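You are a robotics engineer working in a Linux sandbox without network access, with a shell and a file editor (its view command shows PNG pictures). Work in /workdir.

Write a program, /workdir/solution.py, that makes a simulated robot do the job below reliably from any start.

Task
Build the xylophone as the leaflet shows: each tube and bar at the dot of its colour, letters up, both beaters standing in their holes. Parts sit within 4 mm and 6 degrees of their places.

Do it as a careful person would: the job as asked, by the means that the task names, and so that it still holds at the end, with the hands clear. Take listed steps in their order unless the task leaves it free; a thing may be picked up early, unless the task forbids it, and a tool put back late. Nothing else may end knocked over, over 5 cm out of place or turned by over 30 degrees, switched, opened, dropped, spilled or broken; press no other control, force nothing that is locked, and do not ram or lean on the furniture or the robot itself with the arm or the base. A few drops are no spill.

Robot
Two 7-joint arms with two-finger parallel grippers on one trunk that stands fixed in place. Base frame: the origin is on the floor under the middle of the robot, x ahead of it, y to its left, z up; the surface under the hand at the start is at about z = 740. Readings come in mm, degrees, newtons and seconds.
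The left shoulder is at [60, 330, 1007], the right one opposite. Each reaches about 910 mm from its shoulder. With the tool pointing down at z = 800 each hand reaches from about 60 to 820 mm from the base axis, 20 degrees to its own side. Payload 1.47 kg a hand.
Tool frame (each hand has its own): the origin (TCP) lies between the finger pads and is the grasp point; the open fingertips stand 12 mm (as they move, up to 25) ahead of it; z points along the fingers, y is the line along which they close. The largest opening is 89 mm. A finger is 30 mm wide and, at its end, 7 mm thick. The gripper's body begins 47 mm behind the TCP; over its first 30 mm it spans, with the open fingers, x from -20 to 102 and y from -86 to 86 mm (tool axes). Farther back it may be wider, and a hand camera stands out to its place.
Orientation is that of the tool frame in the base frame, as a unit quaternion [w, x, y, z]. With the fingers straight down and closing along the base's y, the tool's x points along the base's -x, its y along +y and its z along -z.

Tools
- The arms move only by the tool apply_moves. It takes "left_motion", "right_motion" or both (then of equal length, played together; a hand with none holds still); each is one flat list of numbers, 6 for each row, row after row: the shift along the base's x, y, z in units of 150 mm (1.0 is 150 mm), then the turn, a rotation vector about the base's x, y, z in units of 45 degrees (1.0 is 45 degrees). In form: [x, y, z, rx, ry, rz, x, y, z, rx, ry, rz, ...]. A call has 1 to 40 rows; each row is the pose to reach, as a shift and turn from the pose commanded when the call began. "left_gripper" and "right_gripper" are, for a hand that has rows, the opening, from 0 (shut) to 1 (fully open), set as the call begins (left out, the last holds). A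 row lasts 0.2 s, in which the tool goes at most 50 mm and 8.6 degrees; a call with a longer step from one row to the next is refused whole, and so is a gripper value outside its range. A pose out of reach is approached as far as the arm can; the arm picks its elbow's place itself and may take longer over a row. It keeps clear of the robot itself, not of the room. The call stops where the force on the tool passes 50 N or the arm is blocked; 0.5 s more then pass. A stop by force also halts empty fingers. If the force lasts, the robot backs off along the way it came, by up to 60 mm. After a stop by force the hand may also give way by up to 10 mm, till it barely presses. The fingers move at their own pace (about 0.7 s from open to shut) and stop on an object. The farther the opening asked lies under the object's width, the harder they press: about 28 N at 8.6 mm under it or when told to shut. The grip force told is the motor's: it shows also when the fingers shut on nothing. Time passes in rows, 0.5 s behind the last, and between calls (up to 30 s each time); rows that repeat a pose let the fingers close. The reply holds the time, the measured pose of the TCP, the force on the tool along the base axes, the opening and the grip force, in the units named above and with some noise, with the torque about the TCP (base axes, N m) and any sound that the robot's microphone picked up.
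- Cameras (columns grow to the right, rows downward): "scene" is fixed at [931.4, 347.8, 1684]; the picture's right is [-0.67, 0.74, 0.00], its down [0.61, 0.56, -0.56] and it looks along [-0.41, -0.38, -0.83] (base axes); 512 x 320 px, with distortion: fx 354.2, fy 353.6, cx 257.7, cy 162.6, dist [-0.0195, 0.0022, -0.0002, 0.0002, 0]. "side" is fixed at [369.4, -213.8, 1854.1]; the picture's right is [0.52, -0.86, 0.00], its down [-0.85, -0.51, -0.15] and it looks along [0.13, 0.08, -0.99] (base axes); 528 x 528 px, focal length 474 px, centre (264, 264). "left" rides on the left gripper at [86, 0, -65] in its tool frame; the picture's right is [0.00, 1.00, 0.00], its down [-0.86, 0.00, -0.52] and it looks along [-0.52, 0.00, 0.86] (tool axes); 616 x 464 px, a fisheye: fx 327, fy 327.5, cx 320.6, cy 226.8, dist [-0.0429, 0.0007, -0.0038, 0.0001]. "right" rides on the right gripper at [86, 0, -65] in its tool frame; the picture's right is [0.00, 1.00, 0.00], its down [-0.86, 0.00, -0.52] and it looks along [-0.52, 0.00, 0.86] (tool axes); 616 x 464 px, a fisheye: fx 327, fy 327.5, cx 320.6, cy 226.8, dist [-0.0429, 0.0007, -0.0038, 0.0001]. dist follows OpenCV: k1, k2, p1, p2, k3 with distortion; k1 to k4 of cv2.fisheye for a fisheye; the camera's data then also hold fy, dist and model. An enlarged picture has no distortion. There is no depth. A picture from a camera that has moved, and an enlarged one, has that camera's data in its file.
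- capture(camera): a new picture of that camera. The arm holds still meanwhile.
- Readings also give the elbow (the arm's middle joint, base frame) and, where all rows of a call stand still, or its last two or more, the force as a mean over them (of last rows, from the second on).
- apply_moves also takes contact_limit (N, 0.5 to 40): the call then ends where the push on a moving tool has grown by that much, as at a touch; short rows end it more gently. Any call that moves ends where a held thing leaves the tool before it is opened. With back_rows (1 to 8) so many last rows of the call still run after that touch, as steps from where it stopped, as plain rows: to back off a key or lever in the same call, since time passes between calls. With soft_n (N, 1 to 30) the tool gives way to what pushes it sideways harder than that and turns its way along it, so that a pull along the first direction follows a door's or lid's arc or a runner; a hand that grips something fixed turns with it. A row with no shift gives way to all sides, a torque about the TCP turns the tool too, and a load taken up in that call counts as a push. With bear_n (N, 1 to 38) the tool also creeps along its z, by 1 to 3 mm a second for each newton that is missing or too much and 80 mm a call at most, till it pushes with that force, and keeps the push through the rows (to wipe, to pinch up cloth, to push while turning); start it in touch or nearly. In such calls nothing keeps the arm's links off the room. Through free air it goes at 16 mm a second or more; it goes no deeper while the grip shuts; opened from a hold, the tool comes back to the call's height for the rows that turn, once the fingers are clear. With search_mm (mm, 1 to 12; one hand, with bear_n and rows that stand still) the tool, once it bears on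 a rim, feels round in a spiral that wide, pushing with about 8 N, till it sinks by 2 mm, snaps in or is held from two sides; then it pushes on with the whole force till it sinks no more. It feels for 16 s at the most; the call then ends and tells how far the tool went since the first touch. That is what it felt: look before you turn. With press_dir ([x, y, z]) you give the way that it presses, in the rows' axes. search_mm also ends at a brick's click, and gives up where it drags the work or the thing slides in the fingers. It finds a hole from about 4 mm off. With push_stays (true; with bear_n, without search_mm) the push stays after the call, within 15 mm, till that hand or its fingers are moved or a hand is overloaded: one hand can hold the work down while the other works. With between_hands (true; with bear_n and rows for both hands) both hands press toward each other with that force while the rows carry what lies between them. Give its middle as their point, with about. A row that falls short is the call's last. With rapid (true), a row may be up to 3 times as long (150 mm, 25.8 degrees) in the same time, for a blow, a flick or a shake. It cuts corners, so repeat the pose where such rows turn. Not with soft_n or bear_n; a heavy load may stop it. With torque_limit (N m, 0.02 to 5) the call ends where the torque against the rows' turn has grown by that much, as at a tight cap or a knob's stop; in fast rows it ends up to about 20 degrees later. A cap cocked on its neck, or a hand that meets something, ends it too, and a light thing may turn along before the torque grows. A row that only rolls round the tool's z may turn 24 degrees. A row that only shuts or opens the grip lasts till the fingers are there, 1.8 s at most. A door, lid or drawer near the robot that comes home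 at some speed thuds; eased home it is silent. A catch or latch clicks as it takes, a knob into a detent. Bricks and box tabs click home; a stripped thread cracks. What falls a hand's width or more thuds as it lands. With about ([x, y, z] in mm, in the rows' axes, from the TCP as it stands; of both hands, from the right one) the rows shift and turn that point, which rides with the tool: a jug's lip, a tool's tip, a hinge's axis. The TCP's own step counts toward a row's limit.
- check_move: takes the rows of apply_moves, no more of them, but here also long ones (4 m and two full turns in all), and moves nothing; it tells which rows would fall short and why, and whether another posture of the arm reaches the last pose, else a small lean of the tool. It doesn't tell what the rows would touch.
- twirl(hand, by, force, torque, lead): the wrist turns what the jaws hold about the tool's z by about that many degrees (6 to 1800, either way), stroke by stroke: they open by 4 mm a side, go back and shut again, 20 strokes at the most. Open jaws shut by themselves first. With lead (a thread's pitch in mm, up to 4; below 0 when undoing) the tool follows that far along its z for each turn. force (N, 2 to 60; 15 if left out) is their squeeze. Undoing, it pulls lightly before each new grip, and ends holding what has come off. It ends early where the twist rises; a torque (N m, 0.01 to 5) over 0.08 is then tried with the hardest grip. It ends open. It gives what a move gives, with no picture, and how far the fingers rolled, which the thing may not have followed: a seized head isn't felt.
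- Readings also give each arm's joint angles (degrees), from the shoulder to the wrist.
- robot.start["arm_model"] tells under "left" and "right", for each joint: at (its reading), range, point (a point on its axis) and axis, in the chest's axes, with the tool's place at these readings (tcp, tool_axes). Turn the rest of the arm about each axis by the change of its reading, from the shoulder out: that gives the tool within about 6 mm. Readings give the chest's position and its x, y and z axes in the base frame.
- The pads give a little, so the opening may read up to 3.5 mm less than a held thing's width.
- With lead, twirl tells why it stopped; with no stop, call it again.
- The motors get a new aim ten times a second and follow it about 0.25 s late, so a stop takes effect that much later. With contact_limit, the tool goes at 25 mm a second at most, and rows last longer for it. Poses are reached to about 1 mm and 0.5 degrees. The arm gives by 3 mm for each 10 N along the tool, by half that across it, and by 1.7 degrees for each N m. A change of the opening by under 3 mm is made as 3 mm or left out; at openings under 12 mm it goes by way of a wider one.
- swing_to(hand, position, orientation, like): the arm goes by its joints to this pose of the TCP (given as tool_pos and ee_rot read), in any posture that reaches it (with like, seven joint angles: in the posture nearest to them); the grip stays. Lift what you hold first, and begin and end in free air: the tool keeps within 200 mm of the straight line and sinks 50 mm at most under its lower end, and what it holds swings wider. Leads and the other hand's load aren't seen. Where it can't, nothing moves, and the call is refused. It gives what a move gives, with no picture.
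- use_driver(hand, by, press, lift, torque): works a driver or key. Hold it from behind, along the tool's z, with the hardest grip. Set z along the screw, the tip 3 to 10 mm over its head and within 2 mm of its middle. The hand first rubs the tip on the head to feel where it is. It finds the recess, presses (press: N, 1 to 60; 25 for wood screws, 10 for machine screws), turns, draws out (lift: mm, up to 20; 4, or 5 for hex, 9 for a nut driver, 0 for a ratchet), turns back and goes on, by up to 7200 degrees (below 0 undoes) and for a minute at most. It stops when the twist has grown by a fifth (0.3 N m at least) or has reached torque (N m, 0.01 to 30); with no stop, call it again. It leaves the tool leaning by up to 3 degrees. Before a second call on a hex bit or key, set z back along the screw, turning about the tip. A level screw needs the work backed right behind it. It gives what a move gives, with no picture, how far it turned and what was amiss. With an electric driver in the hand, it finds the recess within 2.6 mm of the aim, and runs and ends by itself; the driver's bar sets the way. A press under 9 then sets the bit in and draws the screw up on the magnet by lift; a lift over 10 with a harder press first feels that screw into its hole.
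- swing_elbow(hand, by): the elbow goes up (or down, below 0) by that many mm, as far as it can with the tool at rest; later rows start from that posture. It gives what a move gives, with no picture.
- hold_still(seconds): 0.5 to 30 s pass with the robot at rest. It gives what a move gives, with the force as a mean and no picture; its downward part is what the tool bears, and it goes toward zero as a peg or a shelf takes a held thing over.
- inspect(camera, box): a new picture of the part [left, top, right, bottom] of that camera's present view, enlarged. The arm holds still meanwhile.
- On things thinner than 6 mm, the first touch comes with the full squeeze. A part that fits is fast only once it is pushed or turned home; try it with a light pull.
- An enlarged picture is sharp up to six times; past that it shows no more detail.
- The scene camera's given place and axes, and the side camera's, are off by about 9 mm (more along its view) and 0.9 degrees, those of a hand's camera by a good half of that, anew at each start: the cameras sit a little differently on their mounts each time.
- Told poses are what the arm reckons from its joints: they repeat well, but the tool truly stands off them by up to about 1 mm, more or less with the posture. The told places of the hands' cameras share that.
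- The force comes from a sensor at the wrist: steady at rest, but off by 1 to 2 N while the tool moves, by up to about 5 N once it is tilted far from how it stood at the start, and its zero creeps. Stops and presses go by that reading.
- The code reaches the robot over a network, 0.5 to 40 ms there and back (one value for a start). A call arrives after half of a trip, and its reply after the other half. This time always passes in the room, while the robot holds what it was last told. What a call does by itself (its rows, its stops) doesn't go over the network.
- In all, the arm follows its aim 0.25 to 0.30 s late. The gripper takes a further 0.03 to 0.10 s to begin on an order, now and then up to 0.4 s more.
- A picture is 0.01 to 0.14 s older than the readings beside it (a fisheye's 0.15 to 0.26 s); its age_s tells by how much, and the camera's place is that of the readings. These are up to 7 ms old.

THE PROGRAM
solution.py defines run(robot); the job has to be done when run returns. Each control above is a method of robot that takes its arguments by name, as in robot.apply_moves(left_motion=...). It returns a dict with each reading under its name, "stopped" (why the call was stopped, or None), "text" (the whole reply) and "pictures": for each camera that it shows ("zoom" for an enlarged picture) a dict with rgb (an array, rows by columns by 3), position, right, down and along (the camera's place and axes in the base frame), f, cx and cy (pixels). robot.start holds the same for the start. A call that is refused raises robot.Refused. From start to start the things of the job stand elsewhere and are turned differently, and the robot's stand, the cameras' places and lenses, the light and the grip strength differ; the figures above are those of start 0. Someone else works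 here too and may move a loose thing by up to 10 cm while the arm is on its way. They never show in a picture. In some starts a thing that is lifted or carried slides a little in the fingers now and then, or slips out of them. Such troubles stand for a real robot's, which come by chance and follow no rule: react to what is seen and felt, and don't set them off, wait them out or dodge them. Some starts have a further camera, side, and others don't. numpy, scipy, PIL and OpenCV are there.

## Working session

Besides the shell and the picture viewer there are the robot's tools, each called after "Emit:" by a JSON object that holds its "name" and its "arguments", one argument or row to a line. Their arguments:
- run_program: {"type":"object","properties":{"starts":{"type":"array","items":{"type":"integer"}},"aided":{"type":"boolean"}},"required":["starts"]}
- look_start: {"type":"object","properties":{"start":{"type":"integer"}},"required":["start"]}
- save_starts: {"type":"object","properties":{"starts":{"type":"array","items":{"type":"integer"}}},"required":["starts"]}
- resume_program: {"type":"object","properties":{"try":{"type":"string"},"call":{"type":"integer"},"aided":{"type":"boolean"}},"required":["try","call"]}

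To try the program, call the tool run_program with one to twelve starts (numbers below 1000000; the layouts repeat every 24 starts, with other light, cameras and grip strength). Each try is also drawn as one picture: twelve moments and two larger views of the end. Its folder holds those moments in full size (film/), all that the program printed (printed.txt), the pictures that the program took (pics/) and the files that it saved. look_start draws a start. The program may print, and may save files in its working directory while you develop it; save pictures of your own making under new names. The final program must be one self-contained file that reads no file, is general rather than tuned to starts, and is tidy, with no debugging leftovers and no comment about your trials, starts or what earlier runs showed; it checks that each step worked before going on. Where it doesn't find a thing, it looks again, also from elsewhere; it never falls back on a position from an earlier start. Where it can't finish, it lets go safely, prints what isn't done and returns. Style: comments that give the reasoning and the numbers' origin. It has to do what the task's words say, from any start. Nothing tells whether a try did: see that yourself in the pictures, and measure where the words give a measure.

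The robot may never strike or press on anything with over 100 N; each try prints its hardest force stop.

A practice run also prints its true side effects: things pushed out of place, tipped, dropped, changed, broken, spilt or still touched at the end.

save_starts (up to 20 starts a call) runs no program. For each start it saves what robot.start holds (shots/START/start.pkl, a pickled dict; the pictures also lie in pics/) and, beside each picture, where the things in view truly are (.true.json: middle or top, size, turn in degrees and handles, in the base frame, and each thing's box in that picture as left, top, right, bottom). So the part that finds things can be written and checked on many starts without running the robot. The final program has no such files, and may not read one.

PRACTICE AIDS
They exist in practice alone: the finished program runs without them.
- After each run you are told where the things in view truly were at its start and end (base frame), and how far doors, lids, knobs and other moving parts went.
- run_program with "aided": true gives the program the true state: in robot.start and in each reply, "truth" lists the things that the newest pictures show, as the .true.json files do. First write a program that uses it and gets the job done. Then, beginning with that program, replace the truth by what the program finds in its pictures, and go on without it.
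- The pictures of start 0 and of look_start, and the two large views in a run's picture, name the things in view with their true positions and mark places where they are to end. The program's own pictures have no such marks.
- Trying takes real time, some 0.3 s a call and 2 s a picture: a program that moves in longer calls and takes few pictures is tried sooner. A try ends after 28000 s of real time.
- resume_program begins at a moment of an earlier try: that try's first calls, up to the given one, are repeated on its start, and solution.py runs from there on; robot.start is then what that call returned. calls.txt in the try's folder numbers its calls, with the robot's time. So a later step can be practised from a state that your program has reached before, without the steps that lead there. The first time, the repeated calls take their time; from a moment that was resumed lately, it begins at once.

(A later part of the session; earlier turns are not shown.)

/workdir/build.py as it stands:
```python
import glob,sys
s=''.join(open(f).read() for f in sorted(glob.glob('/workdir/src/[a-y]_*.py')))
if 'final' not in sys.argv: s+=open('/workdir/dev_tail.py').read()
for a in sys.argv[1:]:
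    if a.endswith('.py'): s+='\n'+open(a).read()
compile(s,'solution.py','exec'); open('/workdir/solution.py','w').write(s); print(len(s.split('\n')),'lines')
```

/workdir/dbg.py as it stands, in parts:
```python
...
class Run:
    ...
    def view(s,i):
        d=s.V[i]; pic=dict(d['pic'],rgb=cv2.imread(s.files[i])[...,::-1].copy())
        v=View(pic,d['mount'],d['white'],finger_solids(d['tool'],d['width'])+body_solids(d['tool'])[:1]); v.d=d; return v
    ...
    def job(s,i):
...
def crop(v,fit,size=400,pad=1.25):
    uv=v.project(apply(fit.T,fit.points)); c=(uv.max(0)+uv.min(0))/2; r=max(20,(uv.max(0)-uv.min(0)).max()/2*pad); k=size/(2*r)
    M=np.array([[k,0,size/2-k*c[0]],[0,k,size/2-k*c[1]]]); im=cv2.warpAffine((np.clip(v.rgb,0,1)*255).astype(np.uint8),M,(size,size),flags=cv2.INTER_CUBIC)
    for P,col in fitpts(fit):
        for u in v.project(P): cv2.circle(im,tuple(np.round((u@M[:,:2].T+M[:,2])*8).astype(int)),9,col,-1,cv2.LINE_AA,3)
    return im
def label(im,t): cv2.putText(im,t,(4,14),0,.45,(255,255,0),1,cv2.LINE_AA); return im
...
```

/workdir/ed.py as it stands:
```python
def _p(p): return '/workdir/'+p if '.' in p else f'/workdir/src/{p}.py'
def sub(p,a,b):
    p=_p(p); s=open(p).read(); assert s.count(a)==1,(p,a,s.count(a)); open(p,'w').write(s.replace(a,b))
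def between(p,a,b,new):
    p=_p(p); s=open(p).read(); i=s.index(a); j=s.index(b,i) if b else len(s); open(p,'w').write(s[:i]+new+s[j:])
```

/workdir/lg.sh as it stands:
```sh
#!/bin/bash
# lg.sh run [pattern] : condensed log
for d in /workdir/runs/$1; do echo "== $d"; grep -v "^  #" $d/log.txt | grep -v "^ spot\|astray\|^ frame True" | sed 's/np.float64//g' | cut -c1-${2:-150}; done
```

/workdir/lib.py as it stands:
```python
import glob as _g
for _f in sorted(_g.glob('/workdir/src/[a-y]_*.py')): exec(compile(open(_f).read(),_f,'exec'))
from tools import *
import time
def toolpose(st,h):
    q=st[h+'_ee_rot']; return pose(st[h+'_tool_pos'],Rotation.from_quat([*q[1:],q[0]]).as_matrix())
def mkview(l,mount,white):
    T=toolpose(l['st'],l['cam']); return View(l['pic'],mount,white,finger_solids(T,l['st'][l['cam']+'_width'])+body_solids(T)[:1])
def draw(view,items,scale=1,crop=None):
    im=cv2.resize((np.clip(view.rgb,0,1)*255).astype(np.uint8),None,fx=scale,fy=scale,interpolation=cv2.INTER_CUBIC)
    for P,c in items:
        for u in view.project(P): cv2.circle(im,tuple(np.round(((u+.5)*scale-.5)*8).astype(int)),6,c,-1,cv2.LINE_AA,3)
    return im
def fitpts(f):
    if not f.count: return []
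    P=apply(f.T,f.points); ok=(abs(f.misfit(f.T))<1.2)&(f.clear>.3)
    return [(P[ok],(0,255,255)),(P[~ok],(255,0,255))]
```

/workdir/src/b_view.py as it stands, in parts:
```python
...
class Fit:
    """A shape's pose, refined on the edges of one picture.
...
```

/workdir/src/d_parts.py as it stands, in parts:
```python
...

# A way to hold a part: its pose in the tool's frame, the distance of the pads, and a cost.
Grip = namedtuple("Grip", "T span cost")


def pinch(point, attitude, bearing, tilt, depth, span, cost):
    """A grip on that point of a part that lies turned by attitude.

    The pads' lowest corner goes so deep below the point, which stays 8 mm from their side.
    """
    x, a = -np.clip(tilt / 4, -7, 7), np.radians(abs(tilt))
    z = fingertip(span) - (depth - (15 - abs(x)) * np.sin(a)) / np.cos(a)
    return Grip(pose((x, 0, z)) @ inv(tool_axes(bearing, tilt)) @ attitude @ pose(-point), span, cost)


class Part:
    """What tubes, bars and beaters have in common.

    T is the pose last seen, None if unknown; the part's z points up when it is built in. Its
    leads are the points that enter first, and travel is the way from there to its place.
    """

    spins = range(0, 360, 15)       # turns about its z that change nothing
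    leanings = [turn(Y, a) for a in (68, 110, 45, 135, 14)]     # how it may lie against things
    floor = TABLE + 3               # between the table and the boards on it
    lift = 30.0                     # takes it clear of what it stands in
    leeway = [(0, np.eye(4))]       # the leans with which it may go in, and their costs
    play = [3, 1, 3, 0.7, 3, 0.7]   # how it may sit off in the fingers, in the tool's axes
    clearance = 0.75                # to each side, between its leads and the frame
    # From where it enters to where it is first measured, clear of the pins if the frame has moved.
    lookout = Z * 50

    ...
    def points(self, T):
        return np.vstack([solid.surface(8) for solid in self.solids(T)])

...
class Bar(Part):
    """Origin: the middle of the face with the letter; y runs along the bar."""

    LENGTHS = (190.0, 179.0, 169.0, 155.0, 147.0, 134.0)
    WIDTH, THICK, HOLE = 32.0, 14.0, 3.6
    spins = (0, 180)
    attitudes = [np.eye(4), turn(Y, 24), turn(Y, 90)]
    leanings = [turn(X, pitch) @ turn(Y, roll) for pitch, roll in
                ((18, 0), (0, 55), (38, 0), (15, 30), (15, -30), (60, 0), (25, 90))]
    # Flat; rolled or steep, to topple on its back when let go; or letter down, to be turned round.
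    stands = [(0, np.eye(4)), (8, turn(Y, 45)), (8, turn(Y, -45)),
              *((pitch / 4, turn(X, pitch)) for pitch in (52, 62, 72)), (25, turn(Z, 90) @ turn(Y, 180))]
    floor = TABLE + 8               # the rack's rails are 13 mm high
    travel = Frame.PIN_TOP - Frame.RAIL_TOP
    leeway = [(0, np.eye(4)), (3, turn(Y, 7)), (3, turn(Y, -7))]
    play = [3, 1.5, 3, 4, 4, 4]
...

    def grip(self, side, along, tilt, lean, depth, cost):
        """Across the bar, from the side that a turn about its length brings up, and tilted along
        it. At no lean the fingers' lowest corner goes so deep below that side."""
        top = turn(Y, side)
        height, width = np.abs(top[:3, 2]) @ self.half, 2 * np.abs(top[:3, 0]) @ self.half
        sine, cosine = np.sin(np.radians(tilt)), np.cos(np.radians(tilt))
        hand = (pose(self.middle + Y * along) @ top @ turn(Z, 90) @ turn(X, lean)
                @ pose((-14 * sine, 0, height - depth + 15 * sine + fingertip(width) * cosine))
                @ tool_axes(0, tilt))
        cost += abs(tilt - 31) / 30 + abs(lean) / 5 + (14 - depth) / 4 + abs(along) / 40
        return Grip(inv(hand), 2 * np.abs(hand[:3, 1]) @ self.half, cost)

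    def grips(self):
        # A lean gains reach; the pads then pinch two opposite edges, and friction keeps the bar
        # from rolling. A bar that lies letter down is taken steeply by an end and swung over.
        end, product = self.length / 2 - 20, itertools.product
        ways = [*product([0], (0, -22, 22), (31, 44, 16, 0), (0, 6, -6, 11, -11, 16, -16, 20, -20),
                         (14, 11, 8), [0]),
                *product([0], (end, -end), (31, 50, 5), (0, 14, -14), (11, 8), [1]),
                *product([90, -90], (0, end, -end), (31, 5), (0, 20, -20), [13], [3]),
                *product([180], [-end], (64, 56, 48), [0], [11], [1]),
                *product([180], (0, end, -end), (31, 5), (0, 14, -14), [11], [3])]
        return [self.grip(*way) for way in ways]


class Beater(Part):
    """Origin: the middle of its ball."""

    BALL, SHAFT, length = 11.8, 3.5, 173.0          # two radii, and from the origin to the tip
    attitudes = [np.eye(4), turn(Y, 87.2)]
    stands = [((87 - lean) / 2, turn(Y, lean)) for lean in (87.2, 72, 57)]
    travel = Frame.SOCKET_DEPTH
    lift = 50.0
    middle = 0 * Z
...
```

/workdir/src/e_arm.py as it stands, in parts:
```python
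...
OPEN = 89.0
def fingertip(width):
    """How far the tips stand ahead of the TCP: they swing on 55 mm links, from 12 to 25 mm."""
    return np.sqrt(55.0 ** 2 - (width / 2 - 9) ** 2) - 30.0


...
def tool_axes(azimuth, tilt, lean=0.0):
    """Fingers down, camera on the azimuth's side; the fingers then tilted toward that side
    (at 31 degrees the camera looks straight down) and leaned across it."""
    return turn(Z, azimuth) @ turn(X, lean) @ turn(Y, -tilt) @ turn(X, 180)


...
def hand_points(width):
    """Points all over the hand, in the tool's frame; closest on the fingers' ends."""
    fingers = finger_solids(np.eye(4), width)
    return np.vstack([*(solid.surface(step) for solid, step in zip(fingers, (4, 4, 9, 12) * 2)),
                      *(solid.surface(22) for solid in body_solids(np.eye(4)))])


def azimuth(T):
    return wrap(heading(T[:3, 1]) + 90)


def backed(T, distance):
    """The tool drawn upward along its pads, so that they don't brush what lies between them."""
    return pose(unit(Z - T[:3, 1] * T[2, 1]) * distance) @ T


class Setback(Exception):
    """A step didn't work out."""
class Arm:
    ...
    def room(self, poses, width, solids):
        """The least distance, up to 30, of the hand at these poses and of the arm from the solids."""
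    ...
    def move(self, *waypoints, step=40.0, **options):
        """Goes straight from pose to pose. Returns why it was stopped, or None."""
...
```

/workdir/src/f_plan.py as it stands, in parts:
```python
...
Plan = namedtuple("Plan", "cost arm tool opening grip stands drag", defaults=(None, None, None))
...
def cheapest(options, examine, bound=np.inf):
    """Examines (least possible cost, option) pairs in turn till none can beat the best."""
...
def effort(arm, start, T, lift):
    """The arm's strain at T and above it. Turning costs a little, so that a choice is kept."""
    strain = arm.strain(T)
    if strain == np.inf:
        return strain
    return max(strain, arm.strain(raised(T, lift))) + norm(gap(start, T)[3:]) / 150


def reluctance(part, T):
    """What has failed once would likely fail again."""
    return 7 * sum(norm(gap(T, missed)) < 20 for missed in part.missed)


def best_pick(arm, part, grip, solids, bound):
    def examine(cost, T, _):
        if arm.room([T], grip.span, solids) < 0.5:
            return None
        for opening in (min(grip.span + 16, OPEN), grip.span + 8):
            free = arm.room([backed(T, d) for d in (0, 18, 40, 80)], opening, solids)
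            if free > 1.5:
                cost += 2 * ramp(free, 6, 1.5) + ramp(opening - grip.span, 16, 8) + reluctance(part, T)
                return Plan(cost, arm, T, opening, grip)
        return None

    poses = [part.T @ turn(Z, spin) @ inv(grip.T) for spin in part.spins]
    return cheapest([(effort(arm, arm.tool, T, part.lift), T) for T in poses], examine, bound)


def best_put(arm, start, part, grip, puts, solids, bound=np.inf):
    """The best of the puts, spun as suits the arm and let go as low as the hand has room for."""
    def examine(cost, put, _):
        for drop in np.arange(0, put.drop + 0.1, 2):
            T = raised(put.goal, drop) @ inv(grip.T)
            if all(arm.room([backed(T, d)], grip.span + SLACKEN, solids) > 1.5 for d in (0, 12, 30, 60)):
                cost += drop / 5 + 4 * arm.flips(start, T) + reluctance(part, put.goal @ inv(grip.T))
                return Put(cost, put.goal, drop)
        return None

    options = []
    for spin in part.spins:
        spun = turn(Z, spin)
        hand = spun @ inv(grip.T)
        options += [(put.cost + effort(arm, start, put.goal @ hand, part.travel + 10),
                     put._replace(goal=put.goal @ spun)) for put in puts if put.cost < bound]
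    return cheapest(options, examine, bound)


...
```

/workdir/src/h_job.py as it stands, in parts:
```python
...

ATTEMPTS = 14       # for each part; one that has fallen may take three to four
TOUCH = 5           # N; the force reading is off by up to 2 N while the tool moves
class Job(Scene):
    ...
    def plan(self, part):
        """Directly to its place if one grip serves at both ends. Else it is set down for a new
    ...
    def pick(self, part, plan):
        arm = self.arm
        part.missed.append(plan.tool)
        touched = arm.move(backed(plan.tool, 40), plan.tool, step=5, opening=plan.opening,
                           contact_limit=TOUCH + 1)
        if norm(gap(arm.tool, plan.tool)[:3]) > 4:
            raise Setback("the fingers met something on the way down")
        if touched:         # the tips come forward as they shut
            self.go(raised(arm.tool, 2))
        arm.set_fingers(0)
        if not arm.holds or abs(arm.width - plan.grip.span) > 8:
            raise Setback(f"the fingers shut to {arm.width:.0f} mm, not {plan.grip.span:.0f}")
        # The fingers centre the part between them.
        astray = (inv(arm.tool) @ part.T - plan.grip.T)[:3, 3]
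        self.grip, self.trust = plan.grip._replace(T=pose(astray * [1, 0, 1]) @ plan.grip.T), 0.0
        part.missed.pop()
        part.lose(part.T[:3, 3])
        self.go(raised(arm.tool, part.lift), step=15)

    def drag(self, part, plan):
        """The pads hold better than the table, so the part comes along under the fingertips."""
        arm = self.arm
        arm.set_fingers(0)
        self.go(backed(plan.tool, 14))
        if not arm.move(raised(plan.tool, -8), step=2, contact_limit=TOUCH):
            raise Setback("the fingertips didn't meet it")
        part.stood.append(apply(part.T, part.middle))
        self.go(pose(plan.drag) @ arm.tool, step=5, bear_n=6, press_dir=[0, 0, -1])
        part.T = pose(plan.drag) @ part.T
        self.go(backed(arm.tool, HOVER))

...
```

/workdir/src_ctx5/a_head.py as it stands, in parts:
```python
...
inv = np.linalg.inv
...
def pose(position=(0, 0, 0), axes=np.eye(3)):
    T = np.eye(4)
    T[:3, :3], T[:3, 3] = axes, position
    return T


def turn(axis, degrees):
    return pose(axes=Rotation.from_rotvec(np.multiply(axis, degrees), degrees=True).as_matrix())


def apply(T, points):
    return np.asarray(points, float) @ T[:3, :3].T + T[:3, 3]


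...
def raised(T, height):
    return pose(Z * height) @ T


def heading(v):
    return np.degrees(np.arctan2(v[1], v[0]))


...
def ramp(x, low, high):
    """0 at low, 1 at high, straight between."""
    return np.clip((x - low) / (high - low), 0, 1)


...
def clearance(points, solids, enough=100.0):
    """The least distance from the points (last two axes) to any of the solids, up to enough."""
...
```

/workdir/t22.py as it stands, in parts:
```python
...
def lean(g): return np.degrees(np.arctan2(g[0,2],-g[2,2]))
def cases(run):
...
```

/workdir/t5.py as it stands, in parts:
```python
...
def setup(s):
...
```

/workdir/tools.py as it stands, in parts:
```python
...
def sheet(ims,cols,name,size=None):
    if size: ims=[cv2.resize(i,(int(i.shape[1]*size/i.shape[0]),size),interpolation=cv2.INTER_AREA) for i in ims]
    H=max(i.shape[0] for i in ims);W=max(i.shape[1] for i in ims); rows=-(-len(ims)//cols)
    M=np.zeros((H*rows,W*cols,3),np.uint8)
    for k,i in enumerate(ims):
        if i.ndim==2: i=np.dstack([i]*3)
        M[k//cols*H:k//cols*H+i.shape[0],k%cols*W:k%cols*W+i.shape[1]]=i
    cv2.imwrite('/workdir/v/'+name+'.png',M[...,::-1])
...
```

```bash
cd /workdir; cat > t23.py <<'EOF'
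from t22 import *
ims=[]
for run,k in (('017_start59',3),('016_start25',1)):
    r=Run(run); name,pv,ids,miss=cases(run)[k]
    p=BY[name]; old=r.V[pv+1]['grip'][0]
    b=max([f for f in r.F if f[0]==pv and f[1]==name],key=lambda f:f[3])[2]
    tool=b@inv(old); true=np.degrees(np.arctan2(tool[2,0],-tool[2,2])); print(name,true,lean(old))
    g=pose(old[:3,3])@inv(tool_axes(0,true))
    for i in ids[:2]:
        v=r.view(i); tool=v.d['tool']; f=Fit(v,p,tool@g,p.play,3,axes=tool[:3,:3]); u=Fit(v,p,tool@g,[3,1,3,.25,.25,.25],3,axes=tool[:3,:3])
        v.rgb=v.rgb**.5
        for x in (f,u): ims.append(label(crop(v,x,400,1.4),f'{i} {x.support:.2f} {lean(inv(tool)@x.T):.1f}'))
sheet(ims,4,'a')
EOF
OMP_NUM_THREADS=1 python3 t23.py;  ./lg.sh 017_start59 130 | awk '/INSTALL green tube/{f=1} /INSTALL blue tube/{f=0} f'
```

```text
green tube 34.39685307270626 33.0
orange tube 32.922984629999746 33.0
INSTALL green tube call 126 cpu 92
 close v30 0.87 [635 432 802] 
 PICK 2.5 l az-61 tilt24 lean-7 open 49 direct
 grip v31 0.78/95 best0.90 [0.9 0 -0.8 -0.2 8.5 -0.1] 
 grip v32 0.65/105 best0.80 [-1.1 -0.4 1.3 -0.1 -3.1 0] 
 peck MISS az-90 tilt27 lean-0
 grip v33 0.93/79 [-0.2 0.1 -0.3 -0.1 2.8 -0.1] 
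 grip v34 0.76/104 best0.88 [0 0 0 0 0 0] 
 grip v35 0.90/82 [0 0 0 0 0 0] 
 peck MISS az15 tilt25 lean-0
 grip v36 0.76/107 best0.82 [0.9 0.5 -1.1 -0.6 1.5 -0.3] 
 grip v37 0.88/104 [-0.6 0.1 0 0 1 0] 
 peck in az15 tilt22 lean-1
 let go [658 48 856] tilt 1
 CHECK v38 green tube 1.0 [-1 -0.4 0.5 0 0.9 0] 
```

View /workdir/v/a.png

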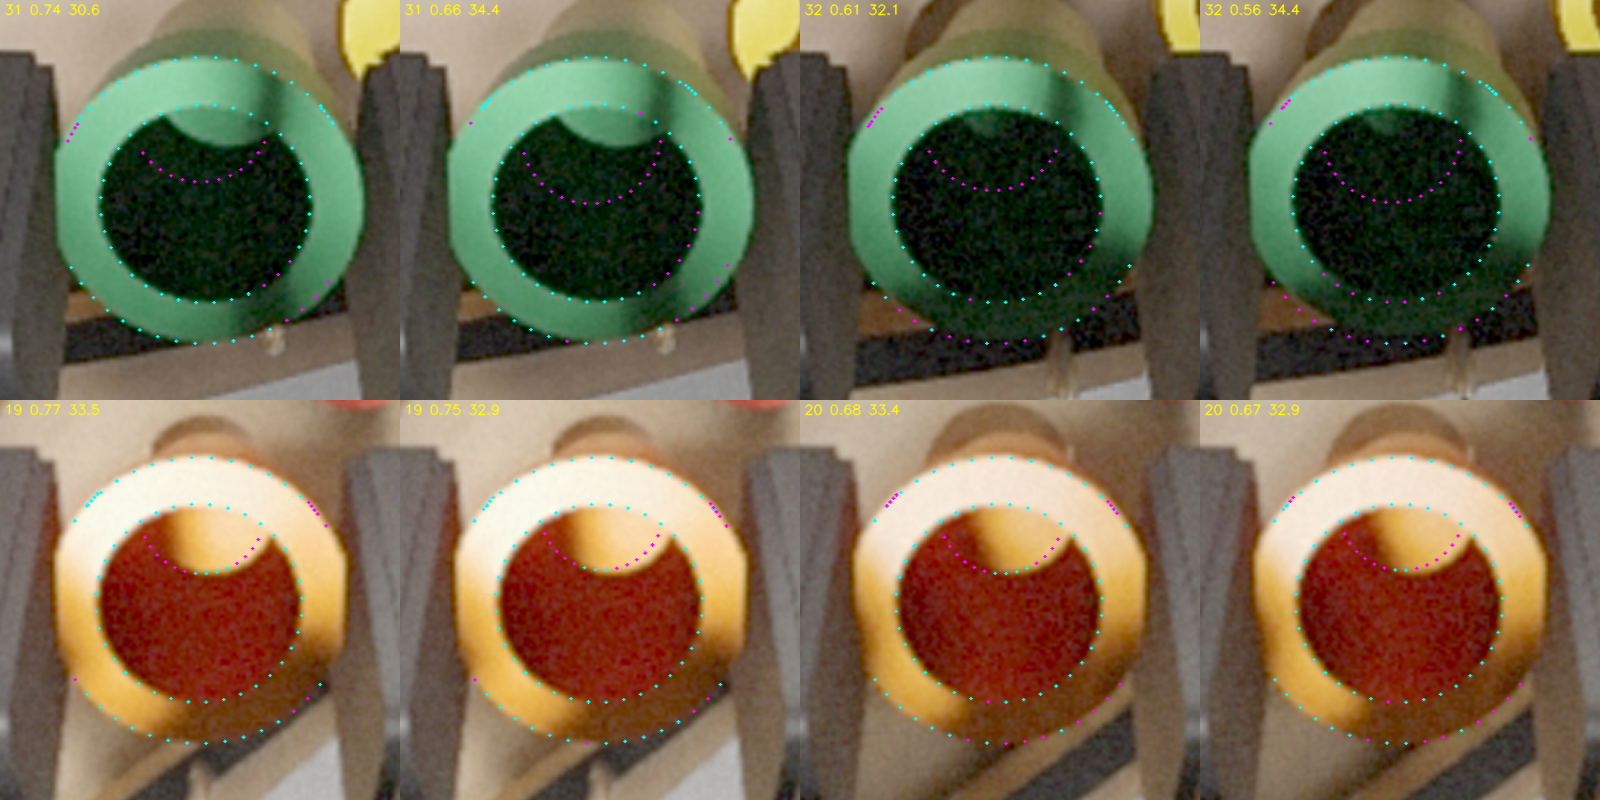

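```bash
cd /workdir; cat > p4.py <<'EOF'
from ed import *
sub('d_parts','''# A way to hold a part: its pose in the tool's frame, the distance of the pads, and a cost.
Grip = namedtuple("Grip", "T span cost")
''','''# A way to hold a part: its pose in the tool's frame, the distance of the pads, and a cost. If the
# hand comes askew, it needs a wider opening, and the closing fingers turn the part by slew.
Grip = namedtuple("Grip", "T span cost wider slew", defaults=(0, np.eye(4)))
''')
between('d_parts','''    def grip(self, side, along''','''class Beater''','''    def grip(self, side, along, tilt, lean, depth, skew, cost):
        """Across the bar, from the side that a turn about its length brings up, and tilted along
        it. At no lean the fingers' lowest corner goes so deep below that side."""
        top = turn(Y, side)
        height, width = np.abs(top[:3, 2]) @ self.half, 2 * np.abs(top[:3, 0]) @ self.half
        sine, cosine = np.sin(np.radians(tilt)), np.cos(np.radians(tilt))
        spot = pose(self.middle + Y * along) @ top
        hand = (spot @ turn(Z, 90) @ turn(X, lean)
                @ pose((-14 * sine, 0, height - depth + 15 * sine + fingertip(width) * cosine))
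                @ tool_axes(0, tilt))
        bite = depth - width / 2 * np.sin(np.radians(abs(lean)))       # of the higher finger
        cost += (abs(tilt - 31) / 30 + abs(lean) / 5 + (14 - bite) / 4 + 20 * ramp(bite, 5, 2) ** 2
                 + abs(along) / 40 + abs(skew) / 6)
        return Grip(inv(hand), 2 * np.abs(hand[:3, 1]) @ self.half, cost, 0.75 * abs(skew),
                    spot @ turn(Z, skew) @ inv(spot))

    def grips(self):
        # A lean gains reach; the pads then pinch two opposite edges, and friction keeps the bar
        # from rolling. Where there is no depth for that, the tilted hand gains it by a skew.
        # A bar that lies letter down is taken steeply by an end and swung over.
        end, product = self.length / 2 - 20, itertools.product
        ways = [*product([0], (0, -22, 22), (31, 44, 16, 0), (0, 6, -6, 11, -11, 16, -16, 20, -20),
                         (14, 11, 8), [0], [0]),
                *(way for s in (1, -1) for way in
                  product([0], (0, -35, 35), (44, 54), (0, 7 * s), (11, 8), (15 * s, 25 * s, 35 * s), [0])),
                *product([0], (end, -end), (31, 50, 5), (0, 14, -14), (11, 8), [0], [1]),
                *product([90, -90], (0, end, -end), (31, 5), (0, 20, -20), [13], [0], [3]),
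                *product([90, -90], [0], [48], [0], [13], (20, -20, 35, -35), [3]),
                *product([180], [-end], (64, 56, 48), [0], [11], [0], [1]),
                *product([180], (0, end, -end), (31, 5), (0, 14, -14), [11], [0], [3]),
                *product([180], [0], [48], [0], [10], (20, -20, 35, -35), [3])]
        return [self.grip(*way) for way in ways]


''')
between('f_plan','''def best_pick(''','''def best_put(''','''def best_pick(arm, part, grip, solids, bound):
    def examine(cost, T, _):
        if arm.room([T], grip.span, solids) < 0.5:
            return None
        if grip.wider and clearance(raised_points(T @ grip.T), solids) < 3:
            return None
        for margin in (16, 8):
            opening = min(grip.span + grip.wider + margin, OPEN)
            free = arm.room([backed(T, d) for d in (0, 18, 40, 80)], opening, solids)
            if free > 1.5:
                cost += 2 * ramp(free, 6, 1.5) + ramp(margin, 16, 8) + reluctance(part, T)
                return Plan(cost, arm, T, opening, grip)
        return None

    poses = [part.T @ turn(Z, spin) @ grip.slew @ inv(grip.T) for spin in part.spins]
    return cheapest([(effort(arm, arm.tool, T, part.lift), T) for T in poses], examine, bound)


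'''.replace('raised_points(T @ grip.T)','part.points(raised(T @ grip.T, 5))'))
sub('h_job','''        if not arm.holds or abs(arm.width - plan.grip.span) > 8:''','''        if not arm.holds or not -8 < arm.width - plan.grip.span < 8 + plan.grip.wider:''')
sub('h_job','''        astray = (inv(arm.tool) @ part.T - plan.grip.T)[:3, 3]
''','''        astray = (inv(arm.tool) @ plan.tool @ plan.grip.T - plan.grip.T)[:3, 3]
''')
sub('h_job','''        if not arm.move(raised(plan.tool, -8), step=2, contact_limit=TOUCH):
            raise Setback("the fingertips didn't meet it")
        part.stood.append(apply(part.T, part.middle))
''','''        # Something low may be in its way, so this drag isn't to be tried twice.
        part.stood += [apply(part.T, part.middle) + plan.drag * t for t in (0, 1)]
        if not arm.move(raised(plan.tool, -14), step=2, contact_limit=TOUCH):
            raise Setback("the fingertips didn't meet it")
''')
sub('h_job','''ATTEMPTS = 14       # for each part; one that has fallen may take three to four''','''ATTEMPTS = 24       # for each part; a fall may cost three to four''')
EOF
python3 p4.py; cat > t24.py <<'EOF'
from dbg import *
import t5
def show(J,p):
    t0=time.time(); pl=J.plan(p); T=pl.tool
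    sk=pl.grip and round(heading(pl.grip.slew[:3,0])) 
    return f"{'S' if pl.stands else '' if pl.grip else 'DRAG'}{pl.cost:.1f}{pl.arm.side[0]} az{azimuth(T):.0f} t{np.degrees(np.arctan2(T[2,0],-T[2,2])):.0f} l{np.degrees(np.arcsin(T[2,1])):.0f} wider{pl.grip and pl.grip.wider} sk{sk} open{pl.opening:.0f} low{apply(T,hand_points(round(pl.opening)))[:,2].min():.0f} {time.time()-t0:.1f}s"
r=Run('017_start38')
for i in (45,48,53,69,76,80,123,133,138,142,144):
    J=r.job(i+1) if r.V[i+1]['parts'][7][0] is not None else r.job(i); p=J.bars[1]; J.grip=None
    print(i,p.T[:3,3].round(),np.degrees(np.arcsin(p.T[2,:2])).round(),round(heading(p.T[:3,1])),show(J,p),flush=True)
g=Bar(1)
for s in (1,-1):
    G=g.grip(0,0,44,7*s,11,25*s,0); H=G.slew@inv(G.T); H0=inv(g.grip(0,0,44,0,11,25*s,0).T); print(H[:3,2].round(2),(G.slew@H0)[:3,2].round(2))
EOF
OMP_NUM_THREADS=1 python3 t24.py
```

```text
45 [ 815. -157.  764.] [1. 5.] -83 8.7r az72 t39 l1 wider18.75 sk-25 open67 low756 0.4s
48 [ 839. -157.  761.] [-27.   1.] 92 DRAG20.1r az-28 t50 l0 widerNone skNone open14 low768 1.0s
53 [ 840. -169.  761.] [-28.   1.] 96 S27.4r az95 t32 l42 wider0.0 sk0 open32 low742 0.7s
69 [ 838. -169.  761.] [-29.  -1.] 94 S28.6r az95 t30 l41 wider0.0 sk0 open32 low742 0.6s
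76 [ 819. -185.  755.] [-1.  0.] -93 7.5r az72 t44 l1 wider11.25 sk-15 open59 low746 0.2s
80 [ 809. -209.  755.] [-0. -1.] 90 9.1r az75 t43 l-0 wider11.25 sk-15 open59 low747 0.3s
123 [ 828. -184.  754.] [0. 0.] 89 8.0r az64 t44 l0 wider18.75 sk-25 open67 low747 0.2s
133 [ 828. -185.  755.] [1. 0.] -91 8.3r az64 t44 l-0 wider18.75 sk-25 open67 low747 0.2s
138 [ 830. -186.  755.] [-0. -0.] -91 8.3r az64 t44 l0 wider18.75 sk-25 open67 low747 0.2s
142 [ 748. -190.  755.] [ 0. -0.] 93 3.5r az93 t31 l0 wider0.0 sk0 open48 low748 0.2s
144 [ 806. -187.  754.] [0. 0.] -91 7.0r az74 t44 l-0 wider11.25 sk-15 open59 low746 0.2s
[-0.37  0.59 -0.71] [-0.29  0.63 -0.72]
[ 0.37  0.59 -0.71] [ 0.29  0.63 -0.72]
```

```bash
cd /workdir; cat > p5.py <<'EOF'
from ed import *
between('d_parts','''# A way to hold a part:''','''

def pinch(''','''# A way to hold a part: its pose in the tool's frame, the distance of the pads, and a cost.
Grip = namedtuple("Grip", "T span cost")
''')
between('d_parts','''    def grip(self, side, along''','''class Beater''','''    def grip(self, side, along, tilt, lean, depth, cost):
        """Across the bar, from the side that a turn about its length brings up, and tilted along
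        it. At no lean the fingers' lowest corner goes so deep below that side."""
        top = turn(Y, side)
        height, width = np.abs(top[:3, 2]) @ self.half, 2 * np.abs(top[:3, 0]) @ self.half
        sine, cosine = np.sin(np.radians(tilt)), np.cos(np.radians(tilt))
        hand = (pose(self.middle + Y * along) @ top @ turn(Z, 90) @ turn(X, lean)
                @ pose((-14 * sine, 0, height - depth + 15 * sine + fingertip(width) * cosine))
                @ tool_axes(0, tilt))
        bite = depth - width / 2 * np.sin(np.radians(abs(lean)))       # of the higher finger
        cost += (abs(tilt - 31) / 30 + abs(lean) / 6 + abs(along) / 40
                 + 3 * ramp(bite, 14, 2) + 20 * ramp(bite, 5, 2) ** 2)
        return Grip(inv(hand), 2 * np.abs(hand[:3, 1]) @ self.half, cost)

    def grips(self):
        # A lean gains reach or suits a bar that lies rolled; the pads then pinch two opposite
        # edges, and friction holds them. One that lies letter down is taken steeply by an end.
        end, product = self.length / 2 - 20, itertools.product
        ways = [*product([0], (0, -25, 25), (31, 44, 54, 16, 0), (0, 6, -6, 11, -11, 16, -16, 20, -20),
                         (14, 11, 8), [0]),
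                *product([0], (0, -25, 25), (31, 50), (19, -19, 27, -27, 35, -35), (19, 16), [1]),
                *product([0], (end, -end), (31, 50, 5), (0, 14, -14), (11, 8), [1]),
                *product([90, -90], (0, end, -end), (31, 50, 5), (0, 20, -20), [13], [4]),
                *product([180], [-end], (64, 56, 48), [0], [11], [1]),
                *product([180], (0, end, -end), (31, 50, 5), (0, 14, -14), [11], [3])]
        return [self.grip(*way) for way in ways]


''')
sub('d_parts','''    leanings = [turn(Y, a) for a in (68, 110, 45, 135, 14)]''','''    skews = [0]                     # how askew the hand may come; the closing fingers then turn it
    leanings = [turn(Y, a) for a in (68, 110, 45, 135, 14)]''')
sub('d_parts','''    spins = (0, 180)
''','''    spins = (0, 180)
    skews = (0, 15, -15, 25, -25, 35, -35)      # so the hand's tilt gains reach across the bar
''')
between('f_plan','''def best_pick(''','''def best_put(''','''def best_pick(arm, part, grip, solids, bound):
    def examine(cost, option, _):
        T, wider = option
        if arm.room([T], grip.span, solids) < 0.5:
            return None
        if wider and clearance(part.points(raised(T @ grip.T, 5)), solids) < 3:
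            return None
        for margin in (16, 8):
            opening = min(grip.span + wider + margin, OPEN)
            free = arm.room([backed(T, d) for d in (0, 18, 40, 80)], opening, solids)
            if free > 1.5:
                cost += 2 * ramp(free, 6, 1.5) + ramp(margin, 16, 8) + reluctance(part, T)
                return Plan(cost, arm, T, opening, grip)
        return None

    options = []
    for spin, skew in itertools.product(part.spins, [s for s in part.skews if abs(s) / 6 < bound]):
        T = part.T @ turn(Z, spin) @ inv(grip.T)
        if skew:
            pivot = pose(apply(T, (-8 * np.sign(T[2, 0]), 0, 18)))      # where the pads meet it
            T = pivot @ turn(Z, skew) @ inv(pivot) @ T
        options.append((abs(skew) / 6 + effort(arm, arm.tool, T, part.lift), (T, 0.75 * abs(skew))))
    return cheapest(options, examine, bound)


''')
sub('h_job','''        if not arm.holds or not -8 < arm.width - plan.grip.span < 8 + plan.grip.wider:''','''        # Taken askew, it may only turn once it is lifted.
        if not arm.holds or not -8 < arm.width - plan.grip.span < max(8, plan.opening - plan.grip.span - 16):''')
EOF
python3 p5.py; sed -i 's/    sk=pl.grip and round.*/    sk=pl.grip and round(abs(wrap(2*(heading((T@pl.grip.T)[:3,1])-heading(p.T[:3,1]))))\/2)/; s/ wider{pl.grip and pl.grip.wider}/ span{pl.grip and round(pl.grip.span)}/; /^g=Bar/,$d' t24.py; cat >> t24.py <<'EOF'
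for s in range(24):
    J=t5.setup(s)
    for p in J.tubes: p.T=J.frame.T@p.place; p.seated=True
    out=[]
    for p in J.bars:
        x=show(J,p)
        if 'sk0 ' not in x or 'S' in x or abs(int(x.split(' l')[1].split()[0]))>12: out.append(p.name[:3]+' '+x)
        p.T=J.frame.T@p.place; p.seated=True
    if out: print(s,' | '.join(out),flush=True)
EOF
OMP_NUM_THREADS=1 python3 t24.py
```

```text
45 [ 815. -157.  764.] [1. 5.] -83 9.1r az72 t49 l-1 span32 sk25 open67 low755 0.9s
48 [ 839. -157.  761.] [-27.   1.] 92 15.7r az57 t55 l-16 span34 sk35 open76 low745 1.3s
53 [ 840. -169.  761.] [-28.   1.] 96 19.9r az61 t55 l-12 span35 sk35 open77 low746 1.5s
69 [ 838. -169.  761.] [-29.  -1.] 94 19.3r az59 t53 l-13 span35 sk35 open77 low746 1.6s
76 [ 819. -185.  755.] [-1.  0.] -93 7.5r az72 t44 l1 span32 sk15 open59 low746 0.5s
80 [ 809. -209.  755.] [-0. -1.] 90 8.8r az75 t43 l-0 span32 sk15 open59 low747 0.8s
123 [ 828. -184.  754.] [0. 0.] 89 8.1r az64 t44 l0 span32 sk25 open67 low747 0.5s
133 [ 828. -185.  755.] [1. 0.] -91 8.4r az64 t44 l-1 span32 sk25 open67 low747 0.6s
138 [ 830. -186.  755.] [-0. -0.] -91 8.4r az64 t44 l0 span32 sk25 open67 low747 0.6s
142 [ 748. -190.  755.] [ 0. -0.] 93 3.5r az93 t31 l0 span32 sk0 open48 low748 0.2s
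144 [ 806. -187.  754.] [0. 0.] -91 7.1r az74 t44 l-0 span32 sk15 open59 low746 0.5s
11 ora 6.3r az62 t31 l0 span32 sk15 open59 low756 0.7s | pur 12.6r az91 t31 l16 span35 sk0 open51 low749 2.8s
12 red 10.2r az92 t31 l16 span35 sk0 open43 low749 3.3s | ora 9.5r az92 t16 l16 span35 sk0 open43 low749 1.5s
13 red 13.2r az-87 t31 l16 span35 sk0 open51 low749 3.9s | ora 10.3r az93 t31 l16 span35 sk0 open43 low749 1.6s
14 ora 8.9r az71 t44 l0 span32 sk25 open67 low756 0.9s
18 ora 6.7r az80 t31 l0 span32 sk15 open59 low756 0.7s
23 red 10.7r az86 t44 l16 span35 sk0 open43 low749 3.1s | ora 10.2r az80 t31 l11 span34 sk15 open61 low752 1.5s
```

```bash
cd /workdir; python3 build.py
```

```text
1953 lines
```

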